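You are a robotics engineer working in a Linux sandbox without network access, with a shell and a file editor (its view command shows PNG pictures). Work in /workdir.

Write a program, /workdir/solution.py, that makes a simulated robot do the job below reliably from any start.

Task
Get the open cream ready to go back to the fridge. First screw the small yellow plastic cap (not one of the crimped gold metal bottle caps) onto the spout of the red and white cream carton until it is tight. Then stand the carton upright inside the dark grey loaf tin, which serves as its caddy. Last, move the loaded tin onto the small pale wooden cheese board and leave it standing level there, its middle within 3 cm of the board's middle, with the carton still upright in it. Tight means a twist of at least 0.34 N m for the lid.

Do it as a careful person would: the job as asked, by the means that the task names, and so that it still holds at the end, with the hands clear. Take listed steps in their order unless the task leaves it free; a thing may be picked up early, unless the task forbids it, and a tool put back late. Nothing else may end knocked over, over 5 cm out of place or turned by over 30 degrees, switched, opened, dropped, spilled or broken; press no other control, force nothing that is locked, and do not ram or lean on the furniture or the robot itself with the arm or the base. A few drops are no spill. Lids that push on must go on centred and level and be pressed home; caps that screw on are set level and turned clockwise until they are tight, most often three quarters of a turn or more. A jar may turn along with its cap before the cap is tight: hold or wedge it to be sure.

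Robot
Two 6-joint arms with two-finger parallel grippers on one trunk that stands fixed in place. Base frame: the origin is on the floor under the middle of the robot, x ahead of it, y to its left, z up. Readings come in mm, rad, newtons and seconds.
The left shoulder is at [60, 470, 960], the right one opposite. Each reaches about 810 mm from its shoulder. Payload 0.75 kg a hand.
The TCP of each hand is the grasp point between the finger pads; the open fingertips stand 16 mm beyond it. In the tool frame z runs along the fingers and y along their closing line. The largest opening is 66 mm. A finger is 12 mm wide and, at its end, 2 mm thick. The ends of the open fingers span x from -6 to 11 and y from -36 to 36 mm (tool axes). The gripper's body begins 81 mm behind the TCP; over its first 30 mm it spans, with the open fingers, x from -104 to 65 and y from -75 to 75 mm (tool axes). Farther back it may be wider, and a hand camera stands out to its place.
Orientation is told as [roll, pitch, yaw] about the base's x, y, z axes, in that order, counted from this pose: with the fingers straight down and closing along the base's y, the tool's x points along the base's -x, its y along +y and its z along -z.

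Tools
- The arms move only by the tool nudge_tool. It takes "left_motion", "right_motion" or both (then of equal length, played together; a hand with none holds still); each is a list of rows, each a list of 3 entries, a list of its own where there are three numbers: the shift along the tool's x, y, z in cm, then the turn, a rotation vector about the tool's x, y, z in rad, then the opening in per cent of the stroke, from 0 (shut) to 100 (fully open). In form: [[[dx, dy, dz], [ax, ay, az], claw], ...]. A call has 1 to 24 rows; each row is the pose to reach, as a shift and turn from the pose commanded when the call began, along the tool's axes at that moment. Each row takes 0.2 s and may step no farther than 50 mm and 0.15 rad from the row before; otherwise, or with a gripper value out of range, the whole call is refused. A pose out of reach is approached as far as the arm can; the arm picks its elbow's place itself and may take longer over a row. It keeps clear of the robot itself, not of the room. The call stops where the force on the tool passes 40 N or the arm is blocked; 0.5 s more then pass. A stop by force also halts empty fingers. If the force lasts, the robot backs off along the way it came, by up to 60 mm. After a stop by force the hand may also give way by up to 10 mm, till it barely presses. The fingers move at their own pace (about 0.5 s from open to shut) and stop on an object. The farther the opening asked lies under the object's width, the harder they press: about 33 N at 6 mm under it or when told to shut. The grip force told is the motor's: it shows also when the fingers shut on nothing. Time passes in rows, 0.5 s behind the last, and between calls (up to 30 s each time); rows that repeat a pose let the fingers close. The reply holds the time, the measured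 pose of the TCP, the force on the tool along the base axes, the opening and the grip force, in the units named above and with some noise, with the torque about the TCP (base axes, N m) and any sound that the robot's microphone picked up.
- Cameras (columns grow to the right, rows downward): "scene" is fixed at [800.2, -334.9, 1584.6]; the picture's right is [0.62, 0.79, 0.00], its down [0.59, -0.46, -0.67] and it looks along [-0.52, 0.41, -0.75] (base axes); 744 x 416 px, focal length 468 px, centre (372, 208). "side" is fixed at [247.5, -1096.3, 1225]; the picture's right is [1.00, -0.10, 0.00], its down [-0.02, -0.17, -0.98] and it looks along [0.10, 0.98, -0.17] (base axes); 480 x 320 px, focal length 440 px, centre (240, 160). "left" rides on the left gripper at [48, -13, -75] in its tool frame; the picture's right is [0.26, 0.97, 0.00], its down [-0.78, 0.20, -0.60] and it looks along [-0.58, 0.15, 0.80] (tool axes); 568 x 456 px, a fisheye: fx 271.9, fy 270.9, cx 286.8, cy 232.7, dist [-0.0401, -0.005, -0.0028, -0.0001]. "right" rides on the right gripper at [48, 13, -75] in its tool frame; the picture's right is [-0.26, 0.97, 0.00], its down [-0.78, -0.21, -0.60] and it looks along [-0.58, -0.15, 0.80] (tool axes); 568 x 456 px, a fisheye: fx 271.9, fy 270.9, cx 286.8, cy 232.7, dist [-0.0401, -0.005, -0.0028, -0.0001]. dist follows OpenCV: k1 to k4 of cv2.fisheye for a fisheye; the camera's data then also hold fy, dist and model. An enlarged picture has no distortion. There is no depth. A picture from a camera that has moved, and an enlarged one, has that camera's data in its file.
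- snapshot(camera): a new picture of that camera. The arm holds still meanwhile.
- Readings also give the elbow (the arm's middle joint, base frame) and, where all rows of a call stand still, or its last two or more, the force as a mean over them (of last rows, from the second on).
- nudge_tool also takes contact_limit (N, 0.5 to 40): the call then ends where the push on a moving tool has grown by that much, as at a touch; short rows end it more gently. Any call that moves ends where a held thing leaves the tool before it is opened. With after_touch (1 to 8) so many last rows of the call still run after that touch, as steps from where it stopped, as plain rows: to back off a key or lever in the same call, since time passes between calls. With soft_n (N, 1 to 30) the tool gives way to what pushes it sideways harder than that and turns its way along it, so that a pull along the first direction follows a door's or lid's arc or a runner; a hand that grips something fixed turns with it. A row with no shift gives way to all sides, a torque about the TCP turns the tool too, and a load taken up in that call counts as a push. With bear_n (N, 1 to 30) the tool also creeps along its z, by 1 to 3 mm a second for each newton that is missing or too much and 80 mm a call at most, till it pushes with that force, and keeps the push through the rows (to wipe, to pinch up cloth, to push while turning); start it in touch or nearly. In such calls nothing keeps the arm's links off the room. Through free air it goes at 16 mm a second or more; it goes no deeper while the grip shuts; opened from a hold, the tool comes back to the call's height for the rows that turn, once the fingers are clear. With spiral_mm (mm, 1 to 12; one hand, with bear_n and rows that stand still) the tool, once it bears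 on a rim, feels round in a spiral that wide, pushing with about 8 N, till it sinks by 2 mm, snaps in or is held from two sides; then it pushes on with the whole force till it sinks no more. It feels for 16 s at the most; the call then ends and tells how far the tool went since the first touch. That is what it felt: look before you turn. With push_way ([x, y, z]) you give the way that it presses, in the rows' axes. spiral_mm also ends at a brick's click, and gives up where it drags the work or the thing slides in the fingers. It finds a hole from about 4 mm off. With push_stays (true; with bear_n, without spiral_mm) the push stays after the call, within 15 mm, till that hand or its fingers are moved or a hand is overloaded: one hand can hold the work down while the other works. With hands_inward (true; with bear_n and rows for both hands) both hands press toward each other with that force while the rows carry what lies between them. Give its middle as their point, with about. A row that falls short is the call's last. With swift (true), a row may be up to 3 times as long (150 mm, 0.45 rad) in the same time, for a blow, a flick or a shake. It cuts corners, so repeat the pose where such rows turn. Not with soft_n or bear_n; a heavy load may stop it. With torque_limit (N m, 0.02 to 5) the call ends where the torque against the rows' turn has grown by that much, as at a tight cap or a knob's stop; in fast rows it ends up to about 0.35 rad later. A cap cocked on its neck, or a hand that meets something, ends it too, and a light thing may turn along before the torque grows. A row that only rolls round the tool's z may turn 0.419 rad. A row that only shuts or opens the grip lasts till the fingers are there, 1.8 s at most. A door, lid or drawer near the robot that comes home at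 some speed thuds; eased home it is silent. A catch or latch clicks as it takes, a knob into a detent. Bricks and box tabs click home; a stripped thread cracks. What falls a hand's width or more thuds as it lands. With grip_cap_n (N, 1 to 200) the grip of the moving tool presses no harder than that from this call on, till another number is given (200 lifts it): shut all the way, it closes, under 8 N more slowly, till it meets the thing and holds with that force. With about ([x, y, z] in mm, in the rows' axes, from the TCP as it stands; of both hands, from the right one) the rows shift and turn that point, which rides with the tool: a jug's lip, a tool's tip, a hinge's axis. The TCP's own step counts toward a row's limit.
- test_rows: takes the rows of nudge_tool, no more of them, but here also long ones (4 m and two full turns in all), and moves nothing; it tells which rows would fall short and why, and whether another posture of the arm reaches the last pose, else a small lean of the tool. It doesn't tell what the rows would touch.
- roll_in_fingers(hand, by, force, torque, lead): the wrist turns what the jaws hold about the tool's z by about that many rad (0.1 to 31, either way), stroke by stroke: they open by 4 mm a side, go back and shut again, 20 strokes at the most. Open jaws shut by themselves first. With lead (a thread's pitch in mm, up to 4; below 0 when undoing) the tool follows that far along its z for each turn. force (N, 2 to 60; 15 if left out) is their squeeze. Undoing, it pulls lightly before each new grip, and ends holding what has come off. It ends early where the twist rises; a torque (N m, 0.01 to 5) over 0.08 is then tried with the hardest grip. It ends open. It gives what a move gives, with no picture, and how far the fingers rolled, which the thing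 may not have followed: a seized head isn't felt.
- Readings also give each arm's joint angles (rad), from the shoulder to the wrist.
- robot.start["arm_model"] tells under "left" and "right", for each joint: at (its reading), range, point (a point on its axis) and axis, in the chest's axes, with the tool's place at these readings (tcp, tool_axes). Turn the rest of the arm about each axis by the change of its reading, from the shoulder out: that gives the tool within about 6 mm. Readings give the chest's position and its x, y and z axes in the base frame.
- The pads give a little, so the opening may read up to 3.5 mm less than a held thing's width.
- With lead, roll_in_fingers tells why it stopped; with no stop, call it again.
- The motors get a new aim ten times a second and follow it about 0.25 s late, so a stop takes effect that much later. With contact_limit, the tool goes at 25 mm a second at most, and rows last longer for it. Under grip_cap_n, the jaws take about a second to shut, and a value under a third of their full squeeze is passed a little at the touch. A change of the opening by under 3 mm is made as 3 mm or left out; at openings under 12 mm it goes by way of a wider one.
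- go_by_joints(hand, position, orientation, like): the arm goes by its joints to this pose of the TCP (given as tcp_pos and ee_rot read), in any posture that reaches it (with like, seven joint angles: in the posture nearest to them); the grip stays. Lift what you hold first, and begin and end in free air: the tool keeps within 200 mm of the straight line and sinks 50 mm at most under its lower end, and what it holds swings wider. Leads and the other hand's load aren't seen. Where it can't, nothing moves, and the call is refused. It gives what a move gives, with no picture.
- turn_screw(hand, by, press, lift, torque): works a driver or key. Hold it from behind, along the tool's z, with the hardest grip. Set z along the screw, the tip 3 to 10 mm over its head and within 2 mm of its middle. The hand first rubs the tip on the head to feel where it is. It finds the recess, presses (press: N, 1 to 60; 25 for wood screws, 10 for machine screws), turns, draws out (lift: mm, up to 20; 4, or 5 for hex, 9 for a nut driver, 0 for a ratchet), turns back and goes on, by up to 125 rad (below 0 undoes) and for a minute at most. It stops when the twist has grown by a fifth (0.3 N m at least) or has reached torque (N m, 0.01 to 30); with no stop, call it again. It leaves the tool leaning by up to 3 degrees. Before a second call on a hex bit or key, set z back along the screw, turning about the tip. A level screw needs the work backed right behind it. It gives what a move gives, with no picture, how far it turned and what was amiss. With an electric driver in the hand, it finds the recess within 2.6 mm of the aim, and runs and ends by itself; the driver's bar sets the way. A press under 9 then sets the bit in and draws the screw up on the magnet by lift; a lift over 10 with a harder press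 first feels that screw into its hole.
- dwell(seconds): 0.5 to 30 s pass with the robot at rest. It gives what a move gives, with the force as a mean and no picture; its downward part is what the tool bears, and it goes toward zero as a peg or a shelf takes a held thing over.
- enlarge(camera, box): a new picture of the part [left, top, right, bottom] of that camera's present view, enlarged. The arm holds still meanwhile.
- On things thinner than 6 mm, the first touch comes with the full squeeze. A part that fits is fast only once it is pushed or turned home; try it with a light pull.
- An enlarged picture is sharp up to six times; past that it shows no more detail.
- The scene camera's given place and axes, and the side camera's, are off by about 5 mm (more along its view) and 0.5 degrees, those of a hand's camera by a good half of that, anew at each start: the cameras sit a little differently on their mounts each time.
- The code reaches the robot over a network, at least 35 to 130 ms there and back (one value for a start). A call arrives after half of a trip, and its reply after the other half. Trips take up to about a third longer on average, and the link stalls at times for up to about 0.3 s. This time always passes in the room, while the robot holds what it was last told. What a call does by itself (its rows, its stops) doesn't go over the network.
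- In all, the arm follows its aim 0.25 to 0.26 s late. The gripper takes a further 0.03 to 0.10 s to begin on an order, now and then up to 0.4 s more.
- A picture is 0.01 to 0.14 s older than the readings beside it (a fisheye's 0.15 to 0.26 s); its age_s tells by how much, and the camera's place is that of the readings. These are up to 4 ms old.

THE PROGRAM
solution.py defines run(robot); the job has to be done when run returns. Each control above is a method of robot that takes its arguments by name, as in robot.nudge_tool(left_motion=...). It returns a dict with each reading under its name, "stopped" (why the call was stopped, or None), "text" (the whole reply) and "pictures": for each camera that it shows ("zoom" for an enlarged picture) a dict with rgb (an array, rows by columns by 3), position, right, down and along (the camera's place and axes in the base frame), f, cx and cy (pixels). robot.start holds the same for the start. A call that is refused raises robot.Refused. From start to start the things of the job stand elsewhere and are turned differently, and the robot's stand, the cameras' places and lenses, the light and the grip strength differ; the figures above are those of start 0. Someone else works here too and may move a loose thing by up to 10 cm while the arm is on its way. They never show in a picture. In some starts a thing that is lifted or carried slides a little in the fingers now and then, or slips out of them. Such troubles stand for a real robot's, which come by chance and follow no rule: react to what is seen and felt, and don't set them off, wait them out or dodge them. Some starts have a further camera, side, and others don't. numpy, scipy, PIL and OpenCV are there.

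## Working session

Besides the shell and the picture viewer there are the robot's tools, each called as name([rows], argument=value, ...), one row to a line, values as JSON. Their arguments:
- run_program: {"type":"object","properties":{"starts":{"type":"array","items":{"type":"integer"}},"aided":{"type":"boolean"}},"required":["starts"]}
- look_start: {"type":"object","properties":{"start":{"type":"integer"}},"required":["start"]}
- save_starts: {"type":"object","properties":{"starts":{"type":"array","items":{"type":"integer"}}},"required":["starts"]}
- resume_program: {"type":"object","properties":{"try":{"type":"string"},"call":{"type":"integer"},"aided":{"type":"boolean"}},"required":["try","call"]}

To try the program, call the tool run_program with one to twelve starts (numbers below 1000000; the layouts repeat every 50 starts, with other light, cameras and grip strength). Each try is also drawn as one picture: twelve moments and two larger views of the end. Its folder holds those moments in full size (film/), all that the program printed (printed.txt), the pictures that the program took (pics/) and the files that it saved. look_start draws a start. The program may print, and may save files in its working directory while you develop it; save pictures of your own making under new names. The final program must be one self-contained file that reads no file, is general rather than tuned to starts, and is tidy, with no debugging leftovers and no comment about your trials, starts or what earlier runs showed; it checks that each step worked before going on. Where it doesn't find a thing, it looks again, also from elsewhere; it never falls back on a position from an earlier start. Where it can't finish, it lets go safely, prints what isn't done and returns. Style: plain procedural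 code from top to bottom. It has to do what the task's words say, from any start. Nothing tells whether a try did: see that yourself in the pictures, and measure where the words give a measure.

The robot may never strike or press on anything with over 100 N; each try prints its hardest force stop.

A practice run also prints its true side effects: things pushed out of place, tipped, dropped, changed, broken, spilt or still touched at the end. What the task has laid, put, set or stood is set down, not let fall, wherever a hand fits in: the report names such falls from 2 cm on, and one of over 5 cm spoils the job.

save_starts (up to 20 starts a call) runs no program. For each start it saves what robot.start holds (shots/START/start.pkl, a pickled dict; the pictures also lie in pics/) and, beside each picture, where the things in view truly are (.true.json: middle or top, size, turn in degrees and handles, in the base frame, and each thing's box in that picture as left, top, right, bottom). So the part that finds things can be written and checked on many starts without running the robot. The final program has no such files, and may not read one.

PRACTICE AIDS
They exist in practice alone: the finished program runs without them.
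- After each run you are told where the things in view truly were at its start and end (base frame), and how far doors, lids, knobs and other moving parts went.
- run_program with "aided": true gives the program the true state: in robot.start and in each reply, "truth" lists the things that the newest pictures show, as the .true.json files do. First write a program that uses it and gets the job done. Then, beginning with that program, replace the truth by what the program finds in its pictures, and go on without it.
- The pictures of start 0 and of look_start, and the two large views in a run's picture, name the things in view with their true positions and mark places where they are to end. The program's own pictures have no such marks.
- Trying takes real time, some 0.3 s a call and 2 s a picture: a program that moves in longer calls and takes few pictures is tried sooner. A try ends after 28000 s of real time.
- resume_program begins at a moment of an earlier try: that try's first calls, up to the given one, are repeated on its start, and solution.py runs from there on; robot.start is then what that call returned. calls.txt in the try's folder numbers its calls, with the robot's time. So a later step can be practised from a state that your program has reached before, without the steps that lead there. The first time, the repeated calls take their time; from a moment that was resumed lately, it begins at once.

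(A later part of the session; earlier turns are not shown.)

```bash
cd /workdir; cat dev/p7_job.py
```

```text
# ---------------------------------------------------------------- screwing the cap on

FIRST_ROLL, LAST_ROLL = -2.85, 2.8
SEATED, HOME = -2.2, -5.3
TIGHTENING = 0.42


def cap_from_spout(height):
    """Where the cap's lower edge is from the middle of the spout's rim, as the holding hand's camera sees both.

    It is looked for near this height, and the offset along the line of sight is left out. None if no cap shows."""
    view = hand_view("right")
    if not measure_load(view):
        raise Trouble("the carton does not sit in the hand as it should")
    p, R = pose_of("carton")
    spout = p + SPOUT_TOP * R[:, 2]
    sight = spout - eye_pose(view)[0]
    axes = rot_z(np.arctan2(sight[1], sight[0]))

    def place(x):
        return [relative(eye_pose(view), (spout + height * UP + axes @ (x[:3] * [0.5, 3.0, 3.5]),
                                          rot_about(axes[:, :2] @ (x[3:] * [0.07, 0.04])) @ R))]

    x, _, [score] = fit_outlines(view, [cap_side_outline], place, 5)
    say('cap from spout', 3 * x[1], height + 3.5 * x[2], 'along', 0.5 * x[0], 'tilt', float(np.degrees(0.07 * x[3])), 'q', score, 'axis', axes[:2, 1]); tell('cap', 'carton')
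    return height * UP + axes @ (x[:3] * [0.0, 3.0, 3.5]) if score > 0.2 else None


def cap_height():
    offset = cap_from_spout(-3.0)
    return np.inf if offset is None else offset[2]


def screwing_pose(spout, roll):
    return pointing(bearing("left", spout), 0.0, roll + arms["left"]["offsets"][5])


def find_spout():
    """Measure the held cap and the spout in one picture of the left hand."""
    view = hand_view("left")
    if not measure_load(view):
        raise Trouble("the cap does not sit in the hand as it should")
    hide_load(view, "left")
    result = measure(view, ["carton"], {"carton": things["carton"]["pose"]})
    if result["score"]["carton"] > STILL_THERE["carton"]:
        accept(result)
    elif not search(view, "carton"):
        raise Trouble("the spout is not where it was")
    return things["carton"]["pose"][0] + SPOUT_TOP * UP


def set_cap_on():
    """Set the cap level on the spout, feel about with it till it drops over the rim, and bear on it lightly.

    The left hand's camera gives the aim; the right hand's corrects it and tells the cap's height."""
    spout = things["carton"]["pose"][0] + SPOUT_TOP * UP
    R = screwing_pose(spout, FIRST_ROLL)
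    travel("left", (spout + 45 * UP - 22 * R[:, 0], R))
    spout = find_spout()
    on_rim = spout - R @ arms["left"]["held"]["cap"][0]
    say('held cap', arms["left"]["held"]["cap"][0]); tell('cap', 'carton')
    go("left", (on_rim + 20 * UP, R), (on_rim + 7 * UP, R), pace=8)
    line_up("left", spout - pose_of("cap")[0])
    offset = cap_from_spout(pose_of("cap")[0][2] - spout[2])
    if offset is None:
        offset = pose_of("cap")[0] - spout
    line_up("left", -offset)
    show('left', f'hover {on_rim}'); tell('cap', 'carton')
    sink("left", offset[2] + 4)
    for size in np.linspace(0.026, 0.05, 5):
        offset = cap_from_spout(-1.5)
        show('left', f'sunk'); tell('cap', 'carton')
        if offset is None or offset[2] < SEATED:
            break
        feel_about("left", -offset, size)
        sink("left", 1)
    sink("left", 6)
    check_hold("left")


def twist_felt():
    return float(-reading("left", "moment") @ read_pose("left")[1][:, 2])


def turn_cap(idle):
    """Turn the cap clockwise in ever smaller steps; tell whether it got tight before the wrist's end."""
    while twist_felt() < idle + TIGHTENING:
        if read_joints("left")[5] > LAST_ROLL:
            return False
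        if twist("left", float(np.clip((idle + TIGHTENING + 0.05 - twist_felt()) / 1.5, 0.05, 0.28))):
            raise Trouble("the left hand was stopped while turning the cap")
        check_hold("left")
        say('   turn', np.degrees(read_joints('left')[5]), twist_felt(), hand_pose('left')[0], hand_pose('right')[0])
    return True


def leave_cap_on():
    """Let go of the cap on the spout; from now on it is part of the carton."""
    grip("left", CAP_WIDTH)
    arms["left"].update(load=None, held={})
    things["cap"]["pose"], things["carton"]["outline"], state["cap"] = None, closed_carton_outline, "loose"
    go("left", shifted(hand_pose("left"), 45 * UP), pace=12)


def screw_on():
    """Seat the held cap and turn it; where it rides on the rim or jams high up, turn it back and aim anew."""
    for _ in range(4):
        set_cap_on()
        twist("left", 0.8)
        if cap_height() < SEATED:
            tight = turn_cap(min(twist_felt(), 0.12))
            if not tight or cap_height() < HOME:
                leave_cap_on()
                state["cap"] = "tight" if tight else "loose"
                return
        twist("left", FIRST_ROLL - 0.1 - read_joints("left")[5])
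        go("left", shifted(hand_pose("left"), 25 * UP), pace=8)
    raise Trouble("the cap does not take the thread")


def turn_further():
    """Grip the cap where it sits on the spout and go on turning; one that is not on the thread is lifted off."""
    height = cap_height()
    if height == np.inf:
        things["carton"]["outline"], state["cap"] = open_carton_outline, "off"
        state["lost"].add("cap")
        raise Trouble("the cap is not on the spout")
    R = screwing_pose(things["carton"]["pose"][0], -1.5)
    for distance in (50, 18):
        travel("left", (things["carton"]["pose"][0] + (SPOUT_TOP + height + 16 + distance) * UP - R[:, 0], R), width=CAP_WIDTH)
        result = measure(hand_view("left"), ["carton"], {"carton": things["carton"]["pose"]})
        if result["score"]["carton"] > STILL_THERE["carton"]:
            accept(result)
    things["cap"]["pose"] = (things["carton"]["pose"][0] + (SPOUT_TOP + height) * UP, np.eye(3))
    tool = (things["cap"]["pose"][0] + 16 * UP - R[:, 0], R)
    go("left", shifted(tool, 15 * UP), tool, pace=6)
    line_up("left", tool[0] - hand_pose("left")[0])
    sink("left", hand_pose("left")[0][2] - tool[0][2])
    close_on("left", "cap", tool)
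    if height > SEATED:
        things["cap"]["pose"], things["carton"]["outline"], state["cap"] = state["cap's place"], open_carton_outline, "off"
        go("left", shifted(hand_pose("left"), 25 * UP), pace=8)
        return
    sink("left", 4)
    tight = turn_cap(0.08) and cap_height() < HOME
    leave_cap_on()
    state["cap"] = "tight" if tight else "loose"


def close_carton():
    """Take the next step toward a tight cap."""
    if state["cap"] == "off" and things["cap"]["pose"] is None and arms["left"]["load"] is None:
        find("cap")
    elif arms["right"]["load"] is None:
        hold_carton()
    elif arms["left"]["load"]:
        screw_on()
    elif state["cap"] == "loose":
        turn_further()
    else:
        state["cap's place"] = things["cap"]["pose"]
        take("left", "cap", chosen(best_cap_grasp(things["cap"]["pose"], obstacles("left")), "pick up the cap"))


# ---------------------------------------------------------------- the tin and the board

def carton_in_tin():
    return arms["right"]["load"] != "carton" and inside(things["carton"]["pose"][0], "tin")


def tin_on_board():
    return "tin" in standing() and flat(things["tin"]["pose"][0] - things["board"]["pose"][0]) < 20


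def load_tin():
    """Take the next step toward standing the carton in the tin."""
    if arms["right"]["load"] is None:
        return hold_carton()
    park("left")
    lift("right")
    place = place_to_rise(things["carton"]["pose"], arms["right"]["held"]["carton"], obstacles("right"))
    if place:
        carry("right", place)
    lift("right", TIN_FLOOR + TIN_HEIGHT)
    for _ in range(4):
        tin = things["tin"]["pose"]
        goal = chosen(best_place_in_tin(tin, arms["right"]["held"]["carton"], obstacles("right")), "stand the carton in the tin")
        carry("right", goal, OVER_RIM)
        find("tin", first="right")
        if stayed("tin", tin):
            set_down("right", compose(things["tin"]["pose"], relative(tin, goal)))
            return find("carton", "tin", first="right")
    raise Trouble("the tin was never where it had been seen")


def serve_tin():
    """Take the loaded tin by its wall and carry it onto the board in short steps, watching the board and the hold.

    A wider opening tells that the tin has slid till its thick rim caught, where it hangs with its far side dipped:
    then it is set down for a new grip, or carried higher if it is over the board already."""
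    hand, tool, _ = chosen(best_tin_move(things["tin"]["pose"], on_board(), standing()), "take the tin")
    say('tin grasp', hand, relative(things['tin']['pose'], tool)[0], np.degrees(joints_for(hand, *tool)))
    park(OTHER[hand])
    if not take(hand, "tin", tool):
        return
    gripped = arms[hand]["held"]
    lift(hand)
    hanging = False
    for _ in range(20):
        if opening(hand) > 6.2 and not hanging:
            arms[hand]["held"] = {name: shifted(pose, -16 * gripped["tin"][1][:, 2]) for name, pose in gripped.items()}
            hanging = True
            say('hangs from rim', pose_of('tin')[0]); tell('tin')
        watch_board()
        board, (p, R) = things["board"]["pose"], pose_of("tin")
        below = (at_height(p, TABLE), rot_z(yaw_of((p, R))))
        rest, turn = board[0] - below[0], wrap(yaw_of(board) - yaw_of(below), np.pi)
        if hanging and distance_to(placed(below, thing_points("tin")), "board", board) > 3:
            set_down(hand, below)
            return find("tin", "carton", first=hand)
        if max(flat(rest), 80 * abs(turn)) < 6:
            return set_down(hand, (board[0] + BOARD_HEIGHT * UP, rot_z(turn) @ below[1]))
        clear = p[2] > TABLE + BOARD_HEIGHT + (22 if hanging else 8)
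        share = clear * min(1.0, 35 / max(flat(rest), 150 * abs(turn)))
        carry(hand, (below[0] + share * rest + BOARD_HEIGHT * UP, rot_z(share * turn) @ below[1]), 42.0 if hanging else 22.0)
    raise Trouble("the tin did not get over the board")


# ---------------------------------------------------------------- the job

def clear_hand(hand):
    """Set down what the hand holds where it was taken, and draw it back."""
    name = arms[hand]["load"]
    if name == "cap" and np.linalg.norm(pose_of("cap")[0] - pose_of("carton")[0] - SPOUT_TOP * UP) < 14:
        leave_cap_on()
    elif name and np.linalg.norm(pose_of(name)[0] - things[name]["pose"][0]) < 10:
        let_go(hand)
    elif name:
        put(hand, things[name]["pose"])
    elif hand_pose(hand)[0][2] < 1040:
        grip(hand, max(opening(hand), TIN_WIDTH))
        move(hand, backed_off(hand_pose(hand), 60), pace=15)
    park(hand)


def clear_hands():
    for hand in arms:
        clear_hand(hand)


def give_up(hand):
    """Leave nothing in the hand; if its load cannot be put back, lower it where it is till it rests."""
    try:
        clear_hand(hand)
    except (Trouble, state["robot"].Refused):
        up = read_pose(hand)[1][2]
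        if arms[hand]["load"]:
            p = pose_of(arms[hand]["load"])[0]
            drop = p[2] - level_at(arms[hand]["load"], p) + 8
            nudge(hand, [(-up * drop * k / 20, np.zeros(3)) for k in range(1, 21)], contact_limit=20)
            grip(hand, WIDTH[arms[hand]["load"]])
            arms[hand].update(load=None, held={})
        nudge(hand, [(np.array([0, 0, -15.0 * k]), np.zeros(3)) for k in range(1, 6)])


def look_around():
    watch_board()
    find("tin", "fallen carton" if "fallen carton" in standing() else "carton", *["cap"] * (state["cap"] == "off"))


def undone():
    steps = {"the cap is not screwed on tight": state["cap"] == "tight",
             "the carton does not stand in the tin": all(things[name]["pose"] for name in ("carton", "tin")) and carton_in_tin(),
             "the tin does not stand on the board": all(things[name]["pose"] for name in ("tin", "board")) and tin_on_board()}
    return [step for step, done in steps.items() if not done]


def next_step():
    """Do what the state of things calls for; True once the job is seen to be done."""
    if "fallen carton" in standing():
        raise_carton()
    elif state["cap"] != "tight":
        close_carton()
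    elif not carton_in_tin():
        load_tin()
    elif not tin_on_board():
        serve_tin()
    else:
        clear_hands()
        look_around()
        return not undone()
    return False


def run(robot):
    set_up(robot)
    work(robot, [survey])


def work(robot, chores):
    for _ in range(70):
        try:
            if chores:
                chores[0]()
                chores.pop(0)
            elif next_step():
                return print("done")
        except (Trouble, robot.Refused) as trouble:
            print("trouble:", trouble); say('TROUBLE', trouble); tell()
            chores, state["troubles"] = [clear_hands, look_around], state["troubles"] + 1
            if state["troubles"] > 8:
                break
    for hand in arms:
        give_up(hand)
    print("not done:", "; ".join(undone()) or "the result could not be checked")
```

```bash
cd /workdir; cat dev/p1_motion.py dev/p2_shapes.py
```

```text
from itertools import product

import cv2
import numpy as np
from scipy.linalg import block_diag
from scipy.spatial.transform import Rotation

# Lengths are in mm and angles in rad. A pose is a pair (position, rotation matrix) in the base frame.
UP = np.array([0.0, 0.0, 1.0])
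DOWN = np.diag([-1.0, 1.0, -1.0])
ORIGIN = (np.zeros(3), np.eye(3))
TABLE = 860.0
TIP = 16.0
STROKE = 66.0
SHOULDER = {"left": np.array([60.0, 470.0, 960.0]), "right": np.array([60.0, -470.0, 960.0])}
JOINT_LOW = np.array([-3.0, -1.7, 0.42, -2.9, 0.15, -2.98])
JOINT_HIGH = np.array([3.0, 1.17, 3.0, 2.9, 2.15, 2.98])
JOINT_PLAY = np.array([4, 18, 7, 5, 5, 4]) * 1e-3
JOINT_STIFFNESS = np.array([43, 265, 227, 10.4, 37, 10.4]) * 1e3
JOINT_SAG = np.array([0, 9, 0, 0, 2, 0]) * 1e-3
WRIST = np.array([0, 0, 0, 1, 1, 0])

state = {}
arms = {}
things = {}
cameras = {}


class Trouble(Exception):
    """A step did not work out."""


# ---------------------------------------------------------------- geometry

def rot_z(angle):
    c, s = np.cos(angle), np.sin(angle)
    return np.array([[c, -s, 0], [s, c, 0], [0, 0, 1.0]])


def rot_y(angle):
    c, s = np.cos(angle), np.sin(angle)
    return np.array([[c, 0, s], [0, 1.0, 0], [-s, 0, c]])


def rot_about(vector):
    return cv2.Rodrigues(np.asarray(vector, float))[0]


def rot_vector(R):
    return Rotation.from_matrix(R).as_rotvec()


def wrap(angle, period=2 * np.pi):
    return (angle + period / 2) % period - period / 2


def flat(vector):
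    return float(np.hypot(vector[0], vector[1]))


def at_height(p, z):
    return np.array([p[0], p[1], z], float)


def compose(outer, inner):
    return outer[0] + outer[1] @ inner[0], outer[1] @ inner[1]


def relative(frame, pose):
    return frame[1].T @ (pose[0] - frame[0]), frame[1].T @ pose[1]


def placed(pose, points):
    return points @ pose[1].T + pose[0]


def shifted(pose, shift):
    return pose[0] + shift, pose[1]


def yaw_of(pose):
    return np.arctan2(pose[1][1, 0], pose[1][0, 0])


def bearing(hand, p):
    return np.arctan2(p[1] - SHOULDER[hand][1], p[0] - SHOULDER[hand][0])


def pointing(heading, lean=0.0, roll=0.0):
    """Fingers down, leaning toward a heading, then rolled about their own direction."""
    return rot_z(heading) @ rot_y(-lean) @ DOWN @ rot_z(roll)


def forward(hand, q):
    waist = rot_z(q[0])
    forearm = waist @ rot_y(q[1] + q[2])
    R = forearm @ rot_z(q[3]) @ rot_y(q[4]) @ rot_z(q[5])
    return SHOULDER[hand] + waist @ rot_y(q[1]) @ [60, 0, 300] + 300 * forearm[:, 2] + 200 * R[:, 2], R


def inverse(hand, p, R):
    wrist = p - 200 * R[:, 2] - SHOULDER[hand]
    upper, crook = np.hypot(60, 300), np.arctan2(60, 300)
    bend = np.arccos(np.clip((wrist @ wrist - upper ** 2 - 300 ** 2) / (600 * upper), -1, 1))
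    waist = np.arctan2(wrist[1], wrist[0])
    lift = np.arctan2(flat(wrist), wrist[2]) - np.arctan2(300 * np.sin(bend), upper + 300 * np.cos(bend))
    W = (rot_z(waist) @ rot_y(lift + bend)).T @ R
    return np.array([waist, lift - crook, bend + crook, np.arctan2(W[1, 2], W[0, 2]),
                     np.arccos(np.clip(W[2, 2], -1, 1)), np.arctan2(W[2, 1], -W[2, 0])])


def true_pose(hand, q, offsets=None):
    """The hand's real pose at joint readings q: the joints' zero points and the arm's foot are off."""
    offsets = arms[hand]["offsets"] if offsets is None else offsets
    p, R = forward(hand, q + offsets[:6])
    return p + offsets[6:], R


def joints_for(hand, p, R):
    """The joint readings at which the hand really has this pose."""
    offsets = arms[hand]["offsets"]
    return inverse(hand, p - offsets[6:], R) - offsets[:6]


def slack(q):
    """How far the joints are from their limits and from a straight wrist."""
    return float(min(np.min(q - JOINT_LOW), np.min(JOINT_HIGH - q)))


# ---------------------------------------------------------------- readings

def reading(hand, name):
    return np.array(state["reply"][f"{hand}_{name}"], float)


def read_pose(hand):
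    return reading(hand, "tcp_pos"), Rotation.from_euler("xyz", reading(hand, "ee_rot")).as_matrix() @ DOWN


def read_joints(hand):
    return inverse(hand, *read_pose(hand))


def hand_pose(hand):
    return true_pose(hand, read_joints(hand))


def opening(hand):
    return float(reading(hand, "opening"))


# ---------------------------------------------------------------- motion

def nudge(hand, rows, **options):
    """Play rows of (shift in mm, turn) with the hand's present grip order; tell why they stopped."""
    motion = [[[float(v) / 10 for v in shift], [float(v) for v in turn], arms[hand]["claw"]] for shift, turn in rows]
    state["reply"] = state["robot"].nudge_tool(**{f"{hand}_motion": motion}, **options)
    if state["reply"]["stopped"]:
        reset_aim(hand, read_joints(hand))
    return state["reply"]["stopped"]


def resting_aim(hand, q, weight):
    """The aim that holds the joints at q against the arm's own weight and a load's, in N."""
    return q - JOINT_SAG + weight * jacobian(hand, q)[2] / JOINT_STIFFNESS


def reset_aim(hand, aim):
    """Start afresh from an aim that is only roughly known."""
    arms[hand].update(aim=aim, doubt=(3 * JOINT_PLAY) ** 2, way=np.zeros(6))


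def grip(hand, width, **options):
    arms[hand]["claw"] = float(np.clip(100 * width / STROKE, 0, 100))
    nudge(hand, [(np.zeros(3), np.zeros(3))], **options)
    return opening(hand)


def leg(hand, start, end, pace, leeway):
    """Joint readings along a straight leg, turning whichever way the wrist allows; None if there is none.

    Joints that would pass their limits by less than the leeway stay at them."""
    (p0, R0), (p1, R1) = start, end
    quat = Rotation.from_matrix(R1 @ R0.T).as_quat()
    twist = wrap(2 * np.arctan2(quat[2], quat[3]))
    swing = rot_vector(rot_z(-twist) @ R1 @ R0.T)
    q0 = joints_for(hand, p0, R0)
    for turn in (twist, twist - 2 * np.pi * np.sign(twist)):
        rows = max(np.linalg.norm(p1 - p0) / pace, np.hypot(turn, np.linalg.norm(swing)) / min(0.125, pace / 200))
        count = int(np.ceil(rows)) + 1
        speed = np.minimum(1.0, 0.5 * np.minimum(np.arange(count), np.arange(count)[::-1]) + 0.5)
        path = np.array([joints_for(hand, p0 + t * (p1 - p0), rot_z(t * turn) @ rot_about(t * swing) @ R0)
                         for t in np.cumsum(speed) / speed.sum()])
        if slack(path) > min(0.0, slack(q0) - 0.02) - leeway and np.abs(np.diff(np.vstack([q0, path]), axis=0)).max() < 0.9:
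            return list(np.clip(path, np.minimum(JOINT_LOW, q0), np.maximum(JOINT_HIGH, q0)))
    return None


def plan(hand, start, poses, pace, leeway=0.0):
    path = []
    for end in poses:
        part = leg(hand, start, end, pace, leeway)
        if part is None:
            return None
        path += part
        start = end
    return path


def play(hand, aims, **options):
    """Command the joints through these aims, in as many calls as it takes."""
    arm = arms[hand]
    steps, last = [], arm["aim"]
    for q in aims:
        for count in range(1, 30):
            part = [last + (q - last) * k / count for k in range(count + 1)]
            poses = [forward(hand, a) for a in part]
            if all(np.linalg.norm(a[0] - b[0]) < 49 and np.linalg.norm(rot_vector(a[1].T @ b[1])) < 0.147
                   for a, b in zip(poses, poses[1:])):
                break
        steps += part[1:]
        last = q
    while steps:
        p0, R0 = forward(hand, arm["aim"])
        count = 1
        while count < min(24, len(steps)) and np.linalg.norm(rot_vector(R0.T @ forward(hand, steps[count])[1])) < 2.8:
            count += 1
        part, steps = steps[:count], steps[count:]
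        poses = [forward(hand, q) for q in part]
        arm["aim"] = part[-1]
        stopped = nudge(hand, [(R0.T @ (p - p0), rot_vector(R0.T @ R)) for p, R in poses], **options)
        if stopped:
            return stopped
        p, R = read_pose(hand)
        if np.linalg.norm(p - poses[-1][0]) > 60 or np.linalg.norm(rot_vector(R.T @ poses[-1][1])) > 0.25:
            reset_aim(hand, read_joints(hand))
            return "the arm did not follow"
    return None


def move(hand, *poses, pace=35.0, width=None, weight=None, free=True, ease=True):
    """Go through real poses on straight legs, changing over to bear a new weight (N) on the way.

    Each joint's aim leads by its friction and is eased at the end. In free air, what is missed corrects later aims."""
    arm = arms[hand]
    path = plan(hand, hand_pose(hand), poses, pace) or plan(hand, hand_pose(hand), poses, pace, 0.15)
    if path is None:
        raise Trouble(f"the {hand} hand cannot reach {np.round(poses[-1][0])}")
    if width is not None:
        arm["claw"] = float(np.clip(100 * width / STROKE, 0, 100))
    first = last = read_joints(hand)
    weights = np.linspace(arm["weight"], arm["weight"] if weight is None else weight, len(path) + 1)[1:]
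    way, aims = arm["way"], []
    for q, borne in zip(path, weights):
        moving = np.abs(q - last) > 1e-3
        way, last = np.where(moving, np.sign(q - last), way), np.where(moving, q, last)
        aims.append(resting_aim(hand, q, borne) + way * JOINT_PLAY)
    arm["way"], arm["weight"] = 0 * way if ease else way, weights[-1]
    stopped = play(hand, aims + [aims[-1], aims[-1] + (arm["way"] - way) * JOINT_PLAY])
    if free and not stopped:
        noise = (0.6 * JOINT_PLAY) ** 2 * np.where(np.abs(path[-1] - first) > JOINT_PLAY, 0.2, 1.0)
        arm["doubt"] = arm["doubt"] + 0.002 ** 2
        gain = arm["doubt"] / (arm["doubt"] + noise)
        arm["aim"] = arm["aim"] + gain * (read_joints(hand) - path[-1])
        arm["doubt"] = arm["doubt"] * (1 - gain)
    return stopped


def twist(hand, angle, step=0.14, **options):
    """Roll the wrist alone; positive is clockwise for fingers that point down."""
    count = int(np.ceil(abs(angle) / step))
    return play(hand, [arms[hand]["aim"] + np.eye(6)[5] * angle * min(k + 1, count) / count for k in range(count + 2)], **options)


def jacobian(hand, q):
    return np.column_stack([(forward(hand, q + 1e-4 * e)[0] - forward(hand, q)[0]) / 1e-4 for e in np.eye(6)])


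def sink(hand, depth):
    """Lower the aim by the shoulder alone; what the hand cannot follow presses with about 1 N a millimetre."""
    arm, shoulder = arms[hand], np.eye(6)[1]
    start = arm["aim"] + (1 - arm["way"]) * JOINT_PLAY * shoulder
    arm["way"] = np.maximum(arm["way"], 2 * shoulder - 1)
    change, rows = shoulder * depth / flat(hand_pose(hand)[0] - SHOULDER[hand]), int(abs(depth) / 2) + 1
    return play(hand, [start + change * min(k + 1, rows) / rows for k in range(rows + 1)])


def wrist_aim(hand, shift):
    """The aim, without any lead for friction, at which the wrist alone shifts the TCP sideways by so much."""
    change = np.linalg.solve(jacobian(hand, read_joints(hand))[:2, 3:5], shift[:2])
    return arms[hand]["aim"] - arms[hand]["way"] * JOINT_PLAY * WRIST + np.pad(change, (3, 1))


def line_up(hand, shift):
    """Shift the TCP sideways by the wrist alone, always coming from the same side so that its friction repeats."""
    p = hand_pose(hand)[0] + shift
    for _ in range(2):
        if flat(p - hand_pose(hand)[0]) > 0.8:
            goal = wrist_aim(hand, p - hand_pose(hand)[0])
            arms[hand]["way"] = np.where(WRIST, 1.0, arms[hand]["way"])
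            play(hand, [goal + lead * JOINT_PLAY * WRIST for lead in (-2.2, -2.2, -2.2, -0.2, 0.4, 1.0, 1.0)])
            say('    line up', (hand_pose(hand)[0] - p) @ rot_z(bearing(hand, p)))


def feel_about(hand, shift, size):
    """Lead the wrist through a figure of eight, this many rad wide each way, around a place so far aside."""
    middle = wrist_aim(hand, shift)
    arms[hand]["way"] = np.where(WRIST, 0.0, arms[hand]["way"])
    play(hand, [middle + size * np.pad([np.sin(t), 0.35 * np.sin(2 * t)], (3, 1)) for t in np.linspace(0, 2 * np.pi, 13)] + [middle])


# ---------------------------------------------------------------- shapes of the hand and of the things

def block(xs, ys, zs):
    """Points all over a box."""
    axes = [np.linspace(a, b, int(np.ceil((b - a) / 16)) + 1) for a, b in (xs, ys, zs)]
    points = np.stack(np.meshgrid(*axes), -1).reshape(-1, 3)
    return points[np.any((points == points.min(0)) | (points == points.max(0)), axis=1)]


HAND_BOXES = [((-22, 22), (-75, 75), (-98, -70)), ((-38, 30), (-36, 36), (-98, -85)), ((40, 62), (-25, 25), (-92, -70)),
              ((-38, 30), (-28, 28), (-220, -98))]
HAND_PARTS = [block(*box) for box in HAND_BOXES] + [block((-22, 22), (-22, 22), (-13, 13)) @ rot_y(0.44).T + [-90, 0, -118]]
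HAND_BODY = np.vstack(HAND_PARTS)
FINGER = np.array([[x, y, z] for z, left, right, thick in ((16, -3, 9, 3), (6, -6, 11, 7), (-4, -9, 13, 11), (-14, -12, 15, 15),
                                                           (-28, -18, 20, 21), (-42, -25, 28, 26), (-56, -25, 25, 26))
                   for x in (left, (left + right) / 2, right) for y in ((16 - z) * 0.08, thick)])
CARTON_HALF, CARTON_TOP, SPOUT_TOP = 27.0, 120.3, 132.2
CAP_RADIUS, CAP_HEIGHT = 13.5, 10.5
TIN_HALF, TIN_HEIGHT, TIN_FLOOR, TIN_SLOPE = np.array([125.0, 65.0]), 70.0, 4.0, 0.29
BOARD_HALF, BOARD_HEIGHT = np.array([100.0, 65.0]), 25.0
SIZE = {"cap": (CAP_RADIUS, CAP_RADIUS, CAP_HEIGHT), "carton": (28.5, 28.5, CARTON_TOP + 1),
        "fallen carton": (CARTON_TOP / 2, 28.5, 2 * CARTON_HALF), "tin": (*TIN_HALF, TIN_HEIGHT), "board": (*BOARD_HALF, BOARD_HEIGHT)}
LYING = (np.array([-CARTON_TOP / 2, 0, CARTON_HALF]), rot_y(np.pi / 2))
BOXES = {name: [((-a, a), (-b, b), (0, top))] for name, (a, b, top) in SIZE.items()}
BOXES["carton"].append(((-14, 14), (-14, 14), (0, SPOUT_TOP + 3)))
BOXES["fallen carton"].append(((0, SPOUT_TOP + 3 - CARTON_TOP / 2), (-14, 14), (13, 41)))
BOXES["hand"] = HAND_BOXES + [((-115, -65), (-22, 22), (-140, -97)), ((-25, 28), (-58, 58), (-70, -25)),
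                              ((-14, 16), (-46, 46), (-25, TIP))]


def finger_points(width):
    finger = FINGER + [0, width / 2, 0]
    return np.vstack([finger, finger * [1, -1, 1]])


def thing_points(name):
    points = np.vstack([block(*box) for box in BOXES[name]])
    if name == "cap":
        return np.vstack([circle_edge(CAP_RADIUS + 0.5, z, ANY)[:, :3] for z in (0, CAP_HEIGHT)])
    if name == "tin":
        points[:, :2] *= 1 - TIN_SLOPE * (TIN_HEIGHT - points[:, 2:]) / TIN_HALF
    return points


# ---------------------------------------------------------------- outlines of things
# An outline has one row per point: position, direction of the edge, outward direction, and the kind of edge.

ANY, RED_ENDS, RED_BEGINS, BRIGHTENS, DARKENS, YELLOW_ENDS, GREY_ENDS = range(7)


def circle_edge(radius, z, kind, count=32):
    angle = (np.arange(count) + 0.5) * 2 * np.pi / count
    out = np.column_stack([np.cos(angle), np.sin(angle), 0 * angle])
    return np.column_stack([out * radius + z * UP, np.cross(UP, out), out, np.full(count, kind)])


def straight_edge(a, b, out, kind, count):
    a, b = np.array(a, float), np.array(b, float)
    rest = np.concatenate([(b - a) / np.linalg.norm(b - a), out, [kind]])
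    return np.hstack([a + (b - a) * (np.arange(count)[:, None] + 0.5) / count, np.tile(rest, (count, 1))])


def box_edge(a, b, z, kind, along, across, corner):
    ends = [straight_edge([s * a, corner - b, z], [s * a, b - corner, z], [s, 0, 0], kind, across) for s in (1, -1)]
    sides = [straight_edge([corner - a, s * b, z], [a - corner, s * b, z], [0, s, 0], kind, along) for s in (1, -1)]
    return np.vstack(ends + sides)


def facing(edge, eye, upward=0.0):
    toward = eye - edge[:, :3]
    toward /= np.linalg.norm(toward, axis=1)[:, None]
    return np.sum(toward * edge[:, 6:9], axis=1) + upward * toward[:, 2]


def cap_outline(eye):
    top, foot = circle_edge(12.8, 9.9, YELLOW_ENDS), circle_edge(CAP_RADIUS, 0.8, YELLOW_ENDS)
    return np.vstack([top[facing(top, eye) < 0], foot[facing(foot, eye) > 0]])


def cap_side_outline(eye):
    """The cap as seen from close by and nearly level with it."""
    top, foot = circle_edge(12.6, CAP_HEIGHT - 0.2, YELLOW_ENDS), circle_edge(CAP_RADIUS, 0.3, YELLOW_ENDS, 64)
    parts = [top[facing(top, eye) < 0], foot[facing(foot, eye) > 0]]
    for side in (1, -1):
        out = rot_z(np.arctan2(eye[1], eye[0]) + side * np.arccos(CAP_RADIUS / flat(eye)))[:, 0]
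        parts.append(straight_edge(13.2 * out + 2 * UP, 13.2 * out + 8.5 * UP, out, YELLOW_ENDS, 8))
    return np.vstack(parts)


def carton_body(eye):
    top = box_edge(27.6, 27.6, CARTON_TOP, RED_ENDS, 12, 12, 2)
    foot = box_edge(CARTON_HALF, CARTON_HALF, 0, ANY, 8, 8, 2)
    parts = [top, foot[facing(foot, eye) > 0.1]]
    for sx in (1, -1):
        for sy in (1, -1):
            if max(sx * eye[0], sy * eye[1]) > CARTON_HALF + 12:
                x, y = sx * CARTON_HALF, sy * CARTON_HALF
                parts.append(straight_edge([x, y, 4], [x, y, 110], [0.7 * sx, 0.7 * sy, 0], ANY, 14))
    return np.vstack(parts)


def flange_edge(eye, radius, z):
    """The part of the spout's flange that a cylinder of this radius and top leaves in view."""
    flange = circle_edge(16.45, 121.9, RED_BEGINS)
    sight = flange[:, :3] + (eye - flange[:, :3]) * (z - 121.9) / (eye[2] - 121.9)
    return flange[(np.hypot(sight[:, 0], sight[:, 1]) > radius + 1.5) & (facing(flange, eye) > -0.6) | (facing(flange, eye) > 0)]


def open_carton_outline(eye):
    return np.vstack([carton_body(eye), flange_edge(eye, 11.0, SPOUT_TOP),
                      circle_edge(11.0, SPOUT_TOP, DARKENS, 24), circle_edge(9.2, SPOUT_TOP, BRIGHTENS, 24)])


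def carton_outline(eye):
    """What shows of the carton with or without its cap."""
    return np.vstack([carton_body(eye), flange_edge(eye, CAP_RADIUS, SPOUT_TOP + 1.2)])


def closed_carton_outline(eye):
    top = circle_edge(12.8, SPOUT_TOP + 1.2, YELLOW_ENDS)
    return np.vstack([carton_outline(eye), top[facing(top, eye) < 0]])


def fallen_carton_outline(eye):
    top, foot = (box_edge(CARTON_TOP / 2, CARTON_HALF, z, ANY, 24, 12, 2) for z in (2 * CARTON_HALF, 0))
    return np.vstack([top, foot[facing(foot, eye) > 0.2]])


def tin_outline(eye):
    outer = box_edge(*TIN_HALF, 68.7, ANY, 24, 12, 14)
    outer[:, 9] = np.where(facing(outer, eye, -0.35) < 0, GREY_ENDS, ANY)
    return np.vstack([outer, box_edge(117, 57, TIN_HEIGHT, ANY, 24, 12, 10)])


def board_outline(eye):
    upper, lower = box_edge(*BOARD_HALF, 20, ANY, 18, 12, 6), box_edge(*BOARD_HALF, 5, ANY, 18, 12, 6)
    return np.vstack([box_edge(95, 60, BOARD_HEIGHT, DARKENS, 18, 12, 4),
                      upper[facing(upper, eye, 1.0) > 0.3], lower[facing(lower, eye) > 0.2]])


def finger_outline(eye):
    parts = []
    for s in (1, -1):
        parts += [straight_edge([0, s * 32.65, TIP], [7, s * 32.65, TIP], [0, -0.3 * s, 1], BRIGHTENS, 6),
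                  straight_edge([-1.6, s * 32.75, 14], [-19.9, s * 37.6, -38], [-1, -0.3 * s, 0], BRIGHTENS, 24),
                  straight_edge([8.85, s * 36.1, 13], [16, s * 50.85, -22], [0.5, s, 0], BRIGHTENS, 14)]
    return np.vstack(parts)
```

```bash
cd /workdir; cat dev/p3_see.py
```

```text
# ---------------------------------------------------------------- cameras

def make_view(picture):
    """A picture with its lens and its camera's pose; hidden pixels are NaN in 'image'."""
    u, _, v = np.linalg.svd(np.column_stack([picture["right"], picture["down"], picture["along"]]))
    return {"rgb": picture["rgb"], "image": cv2.GaussianBlur(picture["rgb"].astype(np.float32), (0, 0), 0.7),
            "pose": (np.array(picture["position"], float), u @ v),
            "focal": np.array([picture["f"], picture.get("fy", picture["f"])]),
            "centre": np.array([picture["cx"], picture["cy"]]) - 0.5 * (picture.get("model") != "fisheye"),
            "dist": picture["dist"] if picture.get("model") == "fisheye" else None}


def to_pixels(view, points):
    """Pixels of points given in the camera's own axes."""
    if view["dist"] is None:
        scale = 1 / np.maximum(points[..., 2], 1e-3)
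    else:
        radius = np.hypot(points[..., 0], points[..., 1]) + 1e-9
        angle = np.arctan2(radius, points[..., 2])
        a2, k = np.minimum(angle ** 2, 2.2), view["dist"]
        scale = angle * (1 + a2 * (k[0] + a2 * (k[1] + a2 * (k[2] + a2 * k[3])))) / radius
    return view["centre"] + view["focal"] * points[..., :2] * scale[..., None]


def eye_pose(view, change=0.0):
    """The camera's real pose, as far as the errors of its arm or its stand are known."""
    offsets = view["owner"]["offsets"] + change
    if "hand" in view:
        return compose(true_pose(view["hand"], view["joints"], offsets), view["owner"]["mount"])
    return view["pose"][0] + offsets[:3], rot_about(offsets[3:]) @ view["pose"][1]


def project(view, points):
    p, R = eye_pose(view)
    return to_pixels(view, (np.asarray(points, float) - p) @ R)


def hide(view, points, rim=2):
    """Blank out what lies behind a convex body."""
    mask = np.zeros(view["rgb"].shape[:2], np.uint8)
    pixels = np.round(np.clip(project(view, points), -3000, 3000)).astype(np.int32)
    cv2.fillConvexPoly(mask, cv2.convexHull(pixels), 1)
    view["image"][cv2.dilate(mask, np.ones((2 * rim + 1, 2 * rim + 1), np.uint8)) > 0] = np.nan


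def hide_load(view, hand):
    for name, held in arms[hand]["held"].items():
        hide(view, placed(compose(hand_pose(hand), held), thing_points(name)), 3)


def hand_view(hand, picture=None):
    """A picture of the hand's camera with the fingers blanked out."""
    view = make_view(picture or state["robot"].snapshot(camera=hand)["pictures"][hand])
    view.update(owner=arms[hand], hand=hand, joints=read_joints(hand))
    rows, columns = np.indices(view["rgb"].shape[:2])
    view["image"][(np.hypot(columns - view["centre"][0], rows - view["centre"][1]) > 272) | (rows > 408)] = np.nan
    tip = np.array([[-2, -0.5, 16], [8.5, -0.5, 16], [8.5, 2.7, 16], [12.5, 10.5, -4], [16.5, 19, -23], [-11, 2, -12],
                    [-20, 4.5, -38], [-28, 6.5, -60], [22, 3.5, -28], [19, 24, -32]])
    root = np.array([[17, 17, -24], [22, 3.5, -28], [30, 4, -38], [29, 30, -42], [30, 4, -55], [-20, 4.5, -38],
                     [-28, 6.5, -60], [0, 40, -60], [28, 60, -62]])
    for side in (1, -1):
        for part in (tip, root):
            hide(view, placed(hand_pose(hand), (part + [0, opening(hand) / 2, 0]) * [1, side, 1]))
    return view


def room_view(camera, picture=None):
    """A picture of a fixed camera with the arms blanked out."""
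    view = make_view(picture or state["robot"].snapshot(camera=camera)["pictures"][camera])
    view["owner"] = cameras[camera]
    ball = block((-32, 32), (-32, 32), (-32, 32))
    for hand in arms:
        p, R = tool = hand_pose(hand)
        joints = [SHOULDER[hand], reading(hand, "elbow"), p - 200 * R[:, 2]]
        for a, b in zip(joints, joints[1:]):
            hide(view, np.vstack([a + ball, b + ball]))
        for part in HAND_PARTS + np.split(finger_points(opening(hand)), 2):
            hide(view, placed(tool, part))
        hide_load(view, hand)
    return view


def enlarged_view(names):
    """An enlarged picture of the scene camera around these things, or of all the table in reach if one is lost."""
    whole = dict(make_view(state["robot"].start["pictures"]["scene"]), owner=cameras["scene"])
    places = [[[x, y, TABLE] for x in (270, 740) for y in (-460, 460)] if name in state["lost"] else
              things[name]["pose"][0] + (SIZE[name][0] + 110) * np.array(list(product((-1, 1), (-1, 1), (0, 0.5)))) for name in names]
    pixels, size = project(whole, np.vstack(places)), np.array(whole["rgb"].shape[1::-1])
    box = [int(value) for value in (*np.clip(pixels.min(0), 0, size - 60), *np.clip(pixels.max(0), 60, size))]
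    return room_view("scene", state["robot"].enlarge(camera="scene", box=box)["pictures"]["zoom"])


# ---------------------------------------------------------------- fitting outlines to pictures

def edge_peaks(image, pixels, normals, kinds, reach):
    """The four best edges of the right kind along each normal: offsets, strengths, and which points show.

    Points do not show where they are hidden, or where the light burns the picture out."""
    step = max(0.5, reach / 20)
    offsets = np.arange(-reach - 2 * step, reach + 2.5 * step, step)
    grid = pixels[:, None] + offsets[None, :, None] * normals[:, None]
    along = normals[:, None, ::-1] * [-1, 1]
    colour = 12 + sum(cv2.remap(image, (grid + side * along).astype(np.float32), None, cv2.INTER_LINEAR,
                                borderValue=(np.nan,) * 3) for side in (-1.2, 0, 1.2)) / 3
    r, g, b = np.moveaxis(np.log(colour), 2, 0)
    cues = np.array([np.log(colour.sum(2)), r - g, r - b, 2 * g - r - b])
    light, red, warm, yellow = (cues[..., 2:] - cues[..., :-2]) / min(1.0, step)
    response = np.choose(kinds.astype(int)[:, None], [np.sqrt(light ** 2 + 2 * red ** 2 + 2 * warm ** 2), -red, red,
                                                      light, -light, -yellow, 2 * warm + 0.3 * np.abs(light)])
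    response = np.maximum(response, 0)
    before, here, after = response[:, :-2], response[:, 1:-1], response[:, 2:]
    peaks = np.where((here > before) & (here >= after), here, 0)
    best = np.argsort(-peaks, axis=1)[:, :4]
    a, strength, c = (np.nan_to_num(np.take_along_axis(m, best, 1)) for m in (before, peaks, after))
    where = offsets[2:-2][best] + step * np.clip(0.5 * (a - c) / (a - 2 * strength + c - 1e-9), -0.5, 0.5)
    weight = strength ** 2 / (strength ** 2 + 0.07 ** 2) * np.sqrt(strength / (strength[:, :1] + 1e-9))
    burnt = (colour[..., 0].min(1) > 258) & (weight[:, 0] < 0.5)
    return where, weight, np.isfinite(here[:, here.shape[1] // 2]) & ~burnt


def agreement(edge, match, seen):
    """How well an outline met edges, lengthwise or crosswise, whichever is worse; less if little of it is in view."""
    weights = seen * (1 - edge[:, 3:5].T ** 2)
    overall = match[seen].sum() / max(seen.sum(), 1)
    return float(np.min((weights @ match + 3 * overall) / (weights.sum(1) + 3)) * min(1.0, seen.mean() / 0.4))


def fit_outlines(view, outlines, place, size, tries=150):
    """Find the parameters (unit normal beforehand) at which the outlines lie on the picture's edges.

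    place(x) gives each outline's pose in the camera's axes. Returns x, its covariance and each outline's score."""
    x, unit, reach = np.zeros(size), np.eye(size), None
    for _ in range(4):
        poses = place(x)
        edges = [outline(-R.T @ p) for outline, (p, R) in zip(outlines, poses)]

        def pixels_at(poses, column=None):
            return to_pixels(view, np.vstack([(e[:, :3] + (0.1 * e[:, column:column + 3] if column else 0)) @ R.T + p
                                              for e, (p, R) in zip(edges, poses)]))

        pixels = pixels_at(poses)
        normals = (pixels_at(poses, 3) - pixels)[:, ::-1] * [1, -1]
        normals /= np.linalg.norm(normals, axis=1)[:, None] + 1e-12
        normals *= np.where(np.sum(normals * (pixels_at(poses, 6) - pixels), axis=1) < 0, -1, 1)[:, None]
        J = np.column_stack([100 * np.sum(normals * (pixels_at(place(x + 0.01 * e)) - pixels), axis=1) for e in unit])
        fine = max(0.6, 0.45 * view["focal"][0] / min(np.linalg.norm(p) for p, _ in poses))
        reach = max(5 * fine, reach / 2.7) if reach else float(np.clip(2.5 * np.percentile(np.linalg.norm(J, axis=1), 70), 6, 48))
        where, weight, seen = edge_peaks(view["image"], pixels, normals, np.concatenate([e[:, 9] for e in edges]), reach)
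        steps = np.random.default_rng(0).normal(size=(tries, size))
        steps[0], tries = 0, 1
        for blur in np.geomspace(reach / 3, max(fine, reach / 12), 8):
            miss = where - (steps @ J.T)[..., None]
            match = weight * np.exp(-0.5 * (miss / blur) ** 2)
            total = match.sum(2)
            stiffness = total / (total + 0.3) / (2 * blur) ** 2
            information = (J.T * stiffness[:, None]) @ J + unit
            pull = (stiffness * (match * miss).sum(2) / (total + 1e-9)) @ J - x - steps
            steps = steps + np.linalg.solve(information, pull[..., None])[..., 0]
        best = np.argmax(match.max(2).sum(1) - np.sum((x + steps) ** 2, axis=1))
        x = x + steps[best]
    cuts = np.cumsum([len(e) for e in edges])[:-1]
    scores = [agreement(*part) for part in zip(edges, np.split(match[best].max(1), cuts), np.split(seen, cuts))]
    return x, np.linalg.inv(information[best]), scores


def calibrate_mount(hand, picture):
    """Find where the camera really sits on the hand from the open fingers in its picture."""
    view = make_view(picture)
    view["image"] += 60
    p, R = relative(read_pose(hand), view["pose"])

    def mount(x):
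        return p + R @ (x[:3] * [2.0, 2.0, 4.5]), rot_about(0.004 * x[3:]) @ R

    x, _, [score] = fit_outlines(view, [finger_outline], lambda x: [relative(mount(x), ORIGIN)], 6)
    if score > arms[hand]["mount_score"]:
        arms[hand].update(mount=mount(x), mount_score=score)


def measure_load(view):
    """Find how the cap or the carton really sits in the hand that took this picture; False if it does not show."""
    arm = view["owner"]
    name = arm["load"]
    outline, sags, spread = {"cap": (cap_outline, [0], np.array([2.0, 0.5, 2.5, 0.0, 0.0, 0.0])),
                             "carton": (carton_outline, [0, 12, 24], np.array([4.0, 1.5, 4.0, 0.02, 0.05, 0.02]))}[name]
    for sag in sags:
        guess = shifted(arm["held"][name], -sag * hand_pose(view["hand"])[1][2])

        def slid(x):
            return compose((spread[:3] * x[:3], rot_about(spread[3:] * x[3:])), guess)

        x, _, [score] = fit_outlines(view, [outline], lambda x: [relative(arm["mount"], slid(x))], 6)
        state['dbg'] = (score, sag)
        if score > IN_HAND[name] + 0.1 * bool(sag):
            arm["held"] = {name: slid(x)}
            return True
    return False


# ---------------------------------------------------------------- one joint estimate of the errors and the things' poses

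def unhidden(name, edge, pose, eye):
    """Mark the points of a thing's outline that lie behind the carton or the tin, so that they are left out."""
    points, eye = placed(pose, edge[:, :3]), placed(pose, eye)
    blocked = np.zeros(len(edge), bool)
    for other in {"carton", "tin"} & set(standing()) - {name}:
        (a, b, top), (p, R) = SIZE[other], things[other]["pose"]
        rise = np.maximum(p[2] + top - points[:, 2], 0) / np.maximum(eye[2] - points[:, 2], 1)
        ray = (points + np.linspace(0, 1, 7)[:, None, None] * rise[:, None] * (eye - points) - p) @ R
        taper = TIN_SLOPE * np.maximum(top - 8 - ray[..., 2], 0) * (other == "tin")
        within = (np.abs(ray[..., 0]) < a - taper) & (np.abs(ray[..., 1]) < b - taper)
        blocked |= (within != within[0]).any(0) | within[0] & (ray[0, :, 2] < 2)
    edge = edge.copy()
    edge[blocked, :3] += 1e5 * UP
    return edge


def moved_by(pose, change):
    return pose[0] + [change[0], change[1], 0.0], rot_z(change[2]) @ pose[1]


def standing():
    """The poses of the things that are known and in no hand."""
    return {name: thing["pose"] for name, thing in things.items()
            if thing["pose"] is not None and name not in (*arms["left"]["held"], *arms["right"]["held"])}


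def pose_of(name):
    for hand, arm in arms.items():
        if name in arm["held"]:
            return compose(hand_pose(hand), arm["held"][name])
    return things[name]["pose"]


def board_covered():
    board, tin = pose_of("board"), pose_of("tin")
    return bool(board and tin and np.all(np.abs(relative(board, tin)[0][:2]) < [170, 105]))


def inside(p, name):
    return bool(np.all(np.abs((p - things[name]["pose"][0]) @ things[name]["pose"][1])[:2] < SIZE[name][:2]))


def level_at(name, p):
    """The height of what a thing at this place stands on."""
    if name not in ("tin", "board") and "tin" in standing() and inside(p, "tin"):
        return things["tin"]["pose"][0][2] + TIN_FLOOR
    return TABLE + BOARD_HEIGHT * (name != "board" and "board" in standing() and inside(p, "board"))


def tie(covariance, name, owner, link, spread, turn):
    """From now on a thing's errors are those that it takes from an arm or camera by this link, and some of its own."""
    slots = things[name]["slots"]
    covariance[slots] = link @ covariance[owner["slots"]]
    covariance[:, slots] = covariance[:, owner["slots"]] @ link.T
    covariance[slots, slots] += np.array([spread, spread, turn]) ** 2


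def link_of(pose_for, size):
    """How a pose's place and turn on the table follow the errors of an arm or camera."""
    p, R = pose_for(np.zeros(size))
    poses = [pose_for(1e-4 * e) for e in np.eye(size)]
    return np.array([[q[0] - p[0], q[1] - p[1], yaw_of((q, S @ R.T))] for q, S in poses]).T / 1e-4


def sight_link(view, name, pose):
    top = shifted(pose, SIZE[name][2] * UP)
    seen = relative(eye_pose(view), top)

    def pose_for(change):
        eye = eye_pose(view, change)
        p, R = compose(eye, seen)
        return eye[0] + (p - eye[0]) * (top[0][2] - eye[0][2]) / (p[2] - eye[0][2]), R

    return link_of(pose_for, len(view["owner"]["slots"]))


def measure(view, names, guesses=None):
    """Fit things near their known poses, or near fresh guesses, together with the errors of the camera's pose."""
    owner, guesses = view["owner"], guesses or {}
    covariance = state["covariance"].copy()
    covariance[owner["slots"], owner["slots"]] += owner["drift"] ** 2
    for name in names:
        covariance[things[name]["slots"], things[name]["slots"]] += np.array([0.8, 0.8, 0.008]) ** 2
        if name in guesses:
            tie(covariance, name, owner, sight_link(view, name, guesses[name]), 7.0, 0.07)
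    slots = np.concatenate([owner["slots"]] + [things[name]["slots"] for name in names])
    root, count = np.linalg.cholesky(covariance[np.ix_(slots, slots)]), len(owner["slots"])
    poses = [guesses.get(name, things[name]["pose"]) for name in names]

    def place(x):
        change = root @ x
        eye = eye_pose(view, change[:count])
        return [relative(eye, moved_by(pose, own)) for pose, own in zip(poses, change[count:].reshape(-1, 3))]

    def outline(name, pose):
        return lambda eye: unhidden(name, things[name]["outline"](eye), pose, eye)

    x, spread, scores = fit_outlines(view, [outline(*item) for item in zip(names, poses)], place, len(slots))
    gain = covariance[:, slots] @ np.linalg.inv(root).T
    return {"guesses": guesses, "change": gain @ x, "covariance": covariance - gain @ (np.eye(len(x)) - spread) @ gain.T,
            "score": dict(zip(names, scores)), "seen at": {name: compose(eye_pose(view), pose) for name, pose in zip(names, place(x))}}


def accept(result):
    state["covariance"] = result["covariance"]
    for owner in [*arms.values(), *cameras.values()]:
        owner["offsets"] = owner["offsets"] + result["change"][owner["slots"]]
    for name, thing in things.items():
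        pose = result["guesses"].get(name, thing["pose"])
        thing["pose"] = pose and moved_by(pose, result["change"][thing["slots"]])


def arm_covariance(hand):
    """Beforehand the joints' zero points may be off by degrees, but the TCP by little while the fingers point down."""
    covariance = np.diag(np.append(np.radians([1.3, 1.3, 1.3, 3.0, 2.4, 3.0]), [6.0, 6.0, 5.0]) ** 2)
    q = inverse(hand, at_height(0.3 * SHOULDER[hand], 980) + [340, 0, 0], DOWN)
    J = np.hstack([jacobian(hand, q), np.eye(3)])
    return covariance - covariance @ J.T @ np.linalg.solve(J @ covariance @ J.T + 6.0 ** 2 * np.eye(3), J @ covariance)


def set_up(robot):
    state.update(robot=robot, reply=robot.start, cap="off", lost=set(SIZE), troubles=0)
    blocks = []

    def slots(covariance):
        blocks.append(covariance)
        return sum(len(block) for block in blocks[:-1]) + np.arange(len(covariance))

    for hand in SHOULDER:
        picture = robot.start["pictures"][hand]
        arms[hand] = {"claw": 100.0, "load": None, "held": {}, "weight": 0.0, "offsets": np.zeros(9), "slots": slots(arm_covariance(hand)),
                      "drift": np.array([0.001, 0.001, 0.001, 0.003, 0.003, 0.003, 1.2, 1.2, 1.2]),
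                      "mount": relative(read_pose(hand), make_view(picture)["pose"]), "mount_score": 0.5}
        reset_aim(hand, resting_aim(hand, read_joints(hand), 0.0))
        calibrate_mount(hand, picture)
    for camera in ("scene", "side"):
        if camera in robot.start["pictures"]:
            along = make_view(robot.start["pictures"][camera])["pose"][1][:, 2]
            cameras[camera] = {"offsets": np.zeros(6), "drift": np.array([1.0, 1.0, 1.0, 0.0, 0.0, 0.0]), "slots": slots(
                block_diag(5.0 ** 2 * np.eye(3) + 9.0 ** 2 * np.outer(along, along), 0.009 ** 2 * np.eye(3)))}
    for name, outline in (("cap", cap_outline), ("carton", open_carton_outline), ("tin", tin_outline), ("board", board_outline),
                          ("fallen carton", fallen_carton_outline)):
        things[name] = {"outline": outline, "pose": None, "slots": slots(np.eye(3))}
    state["covariance"] = block_diag(*blocks)
```

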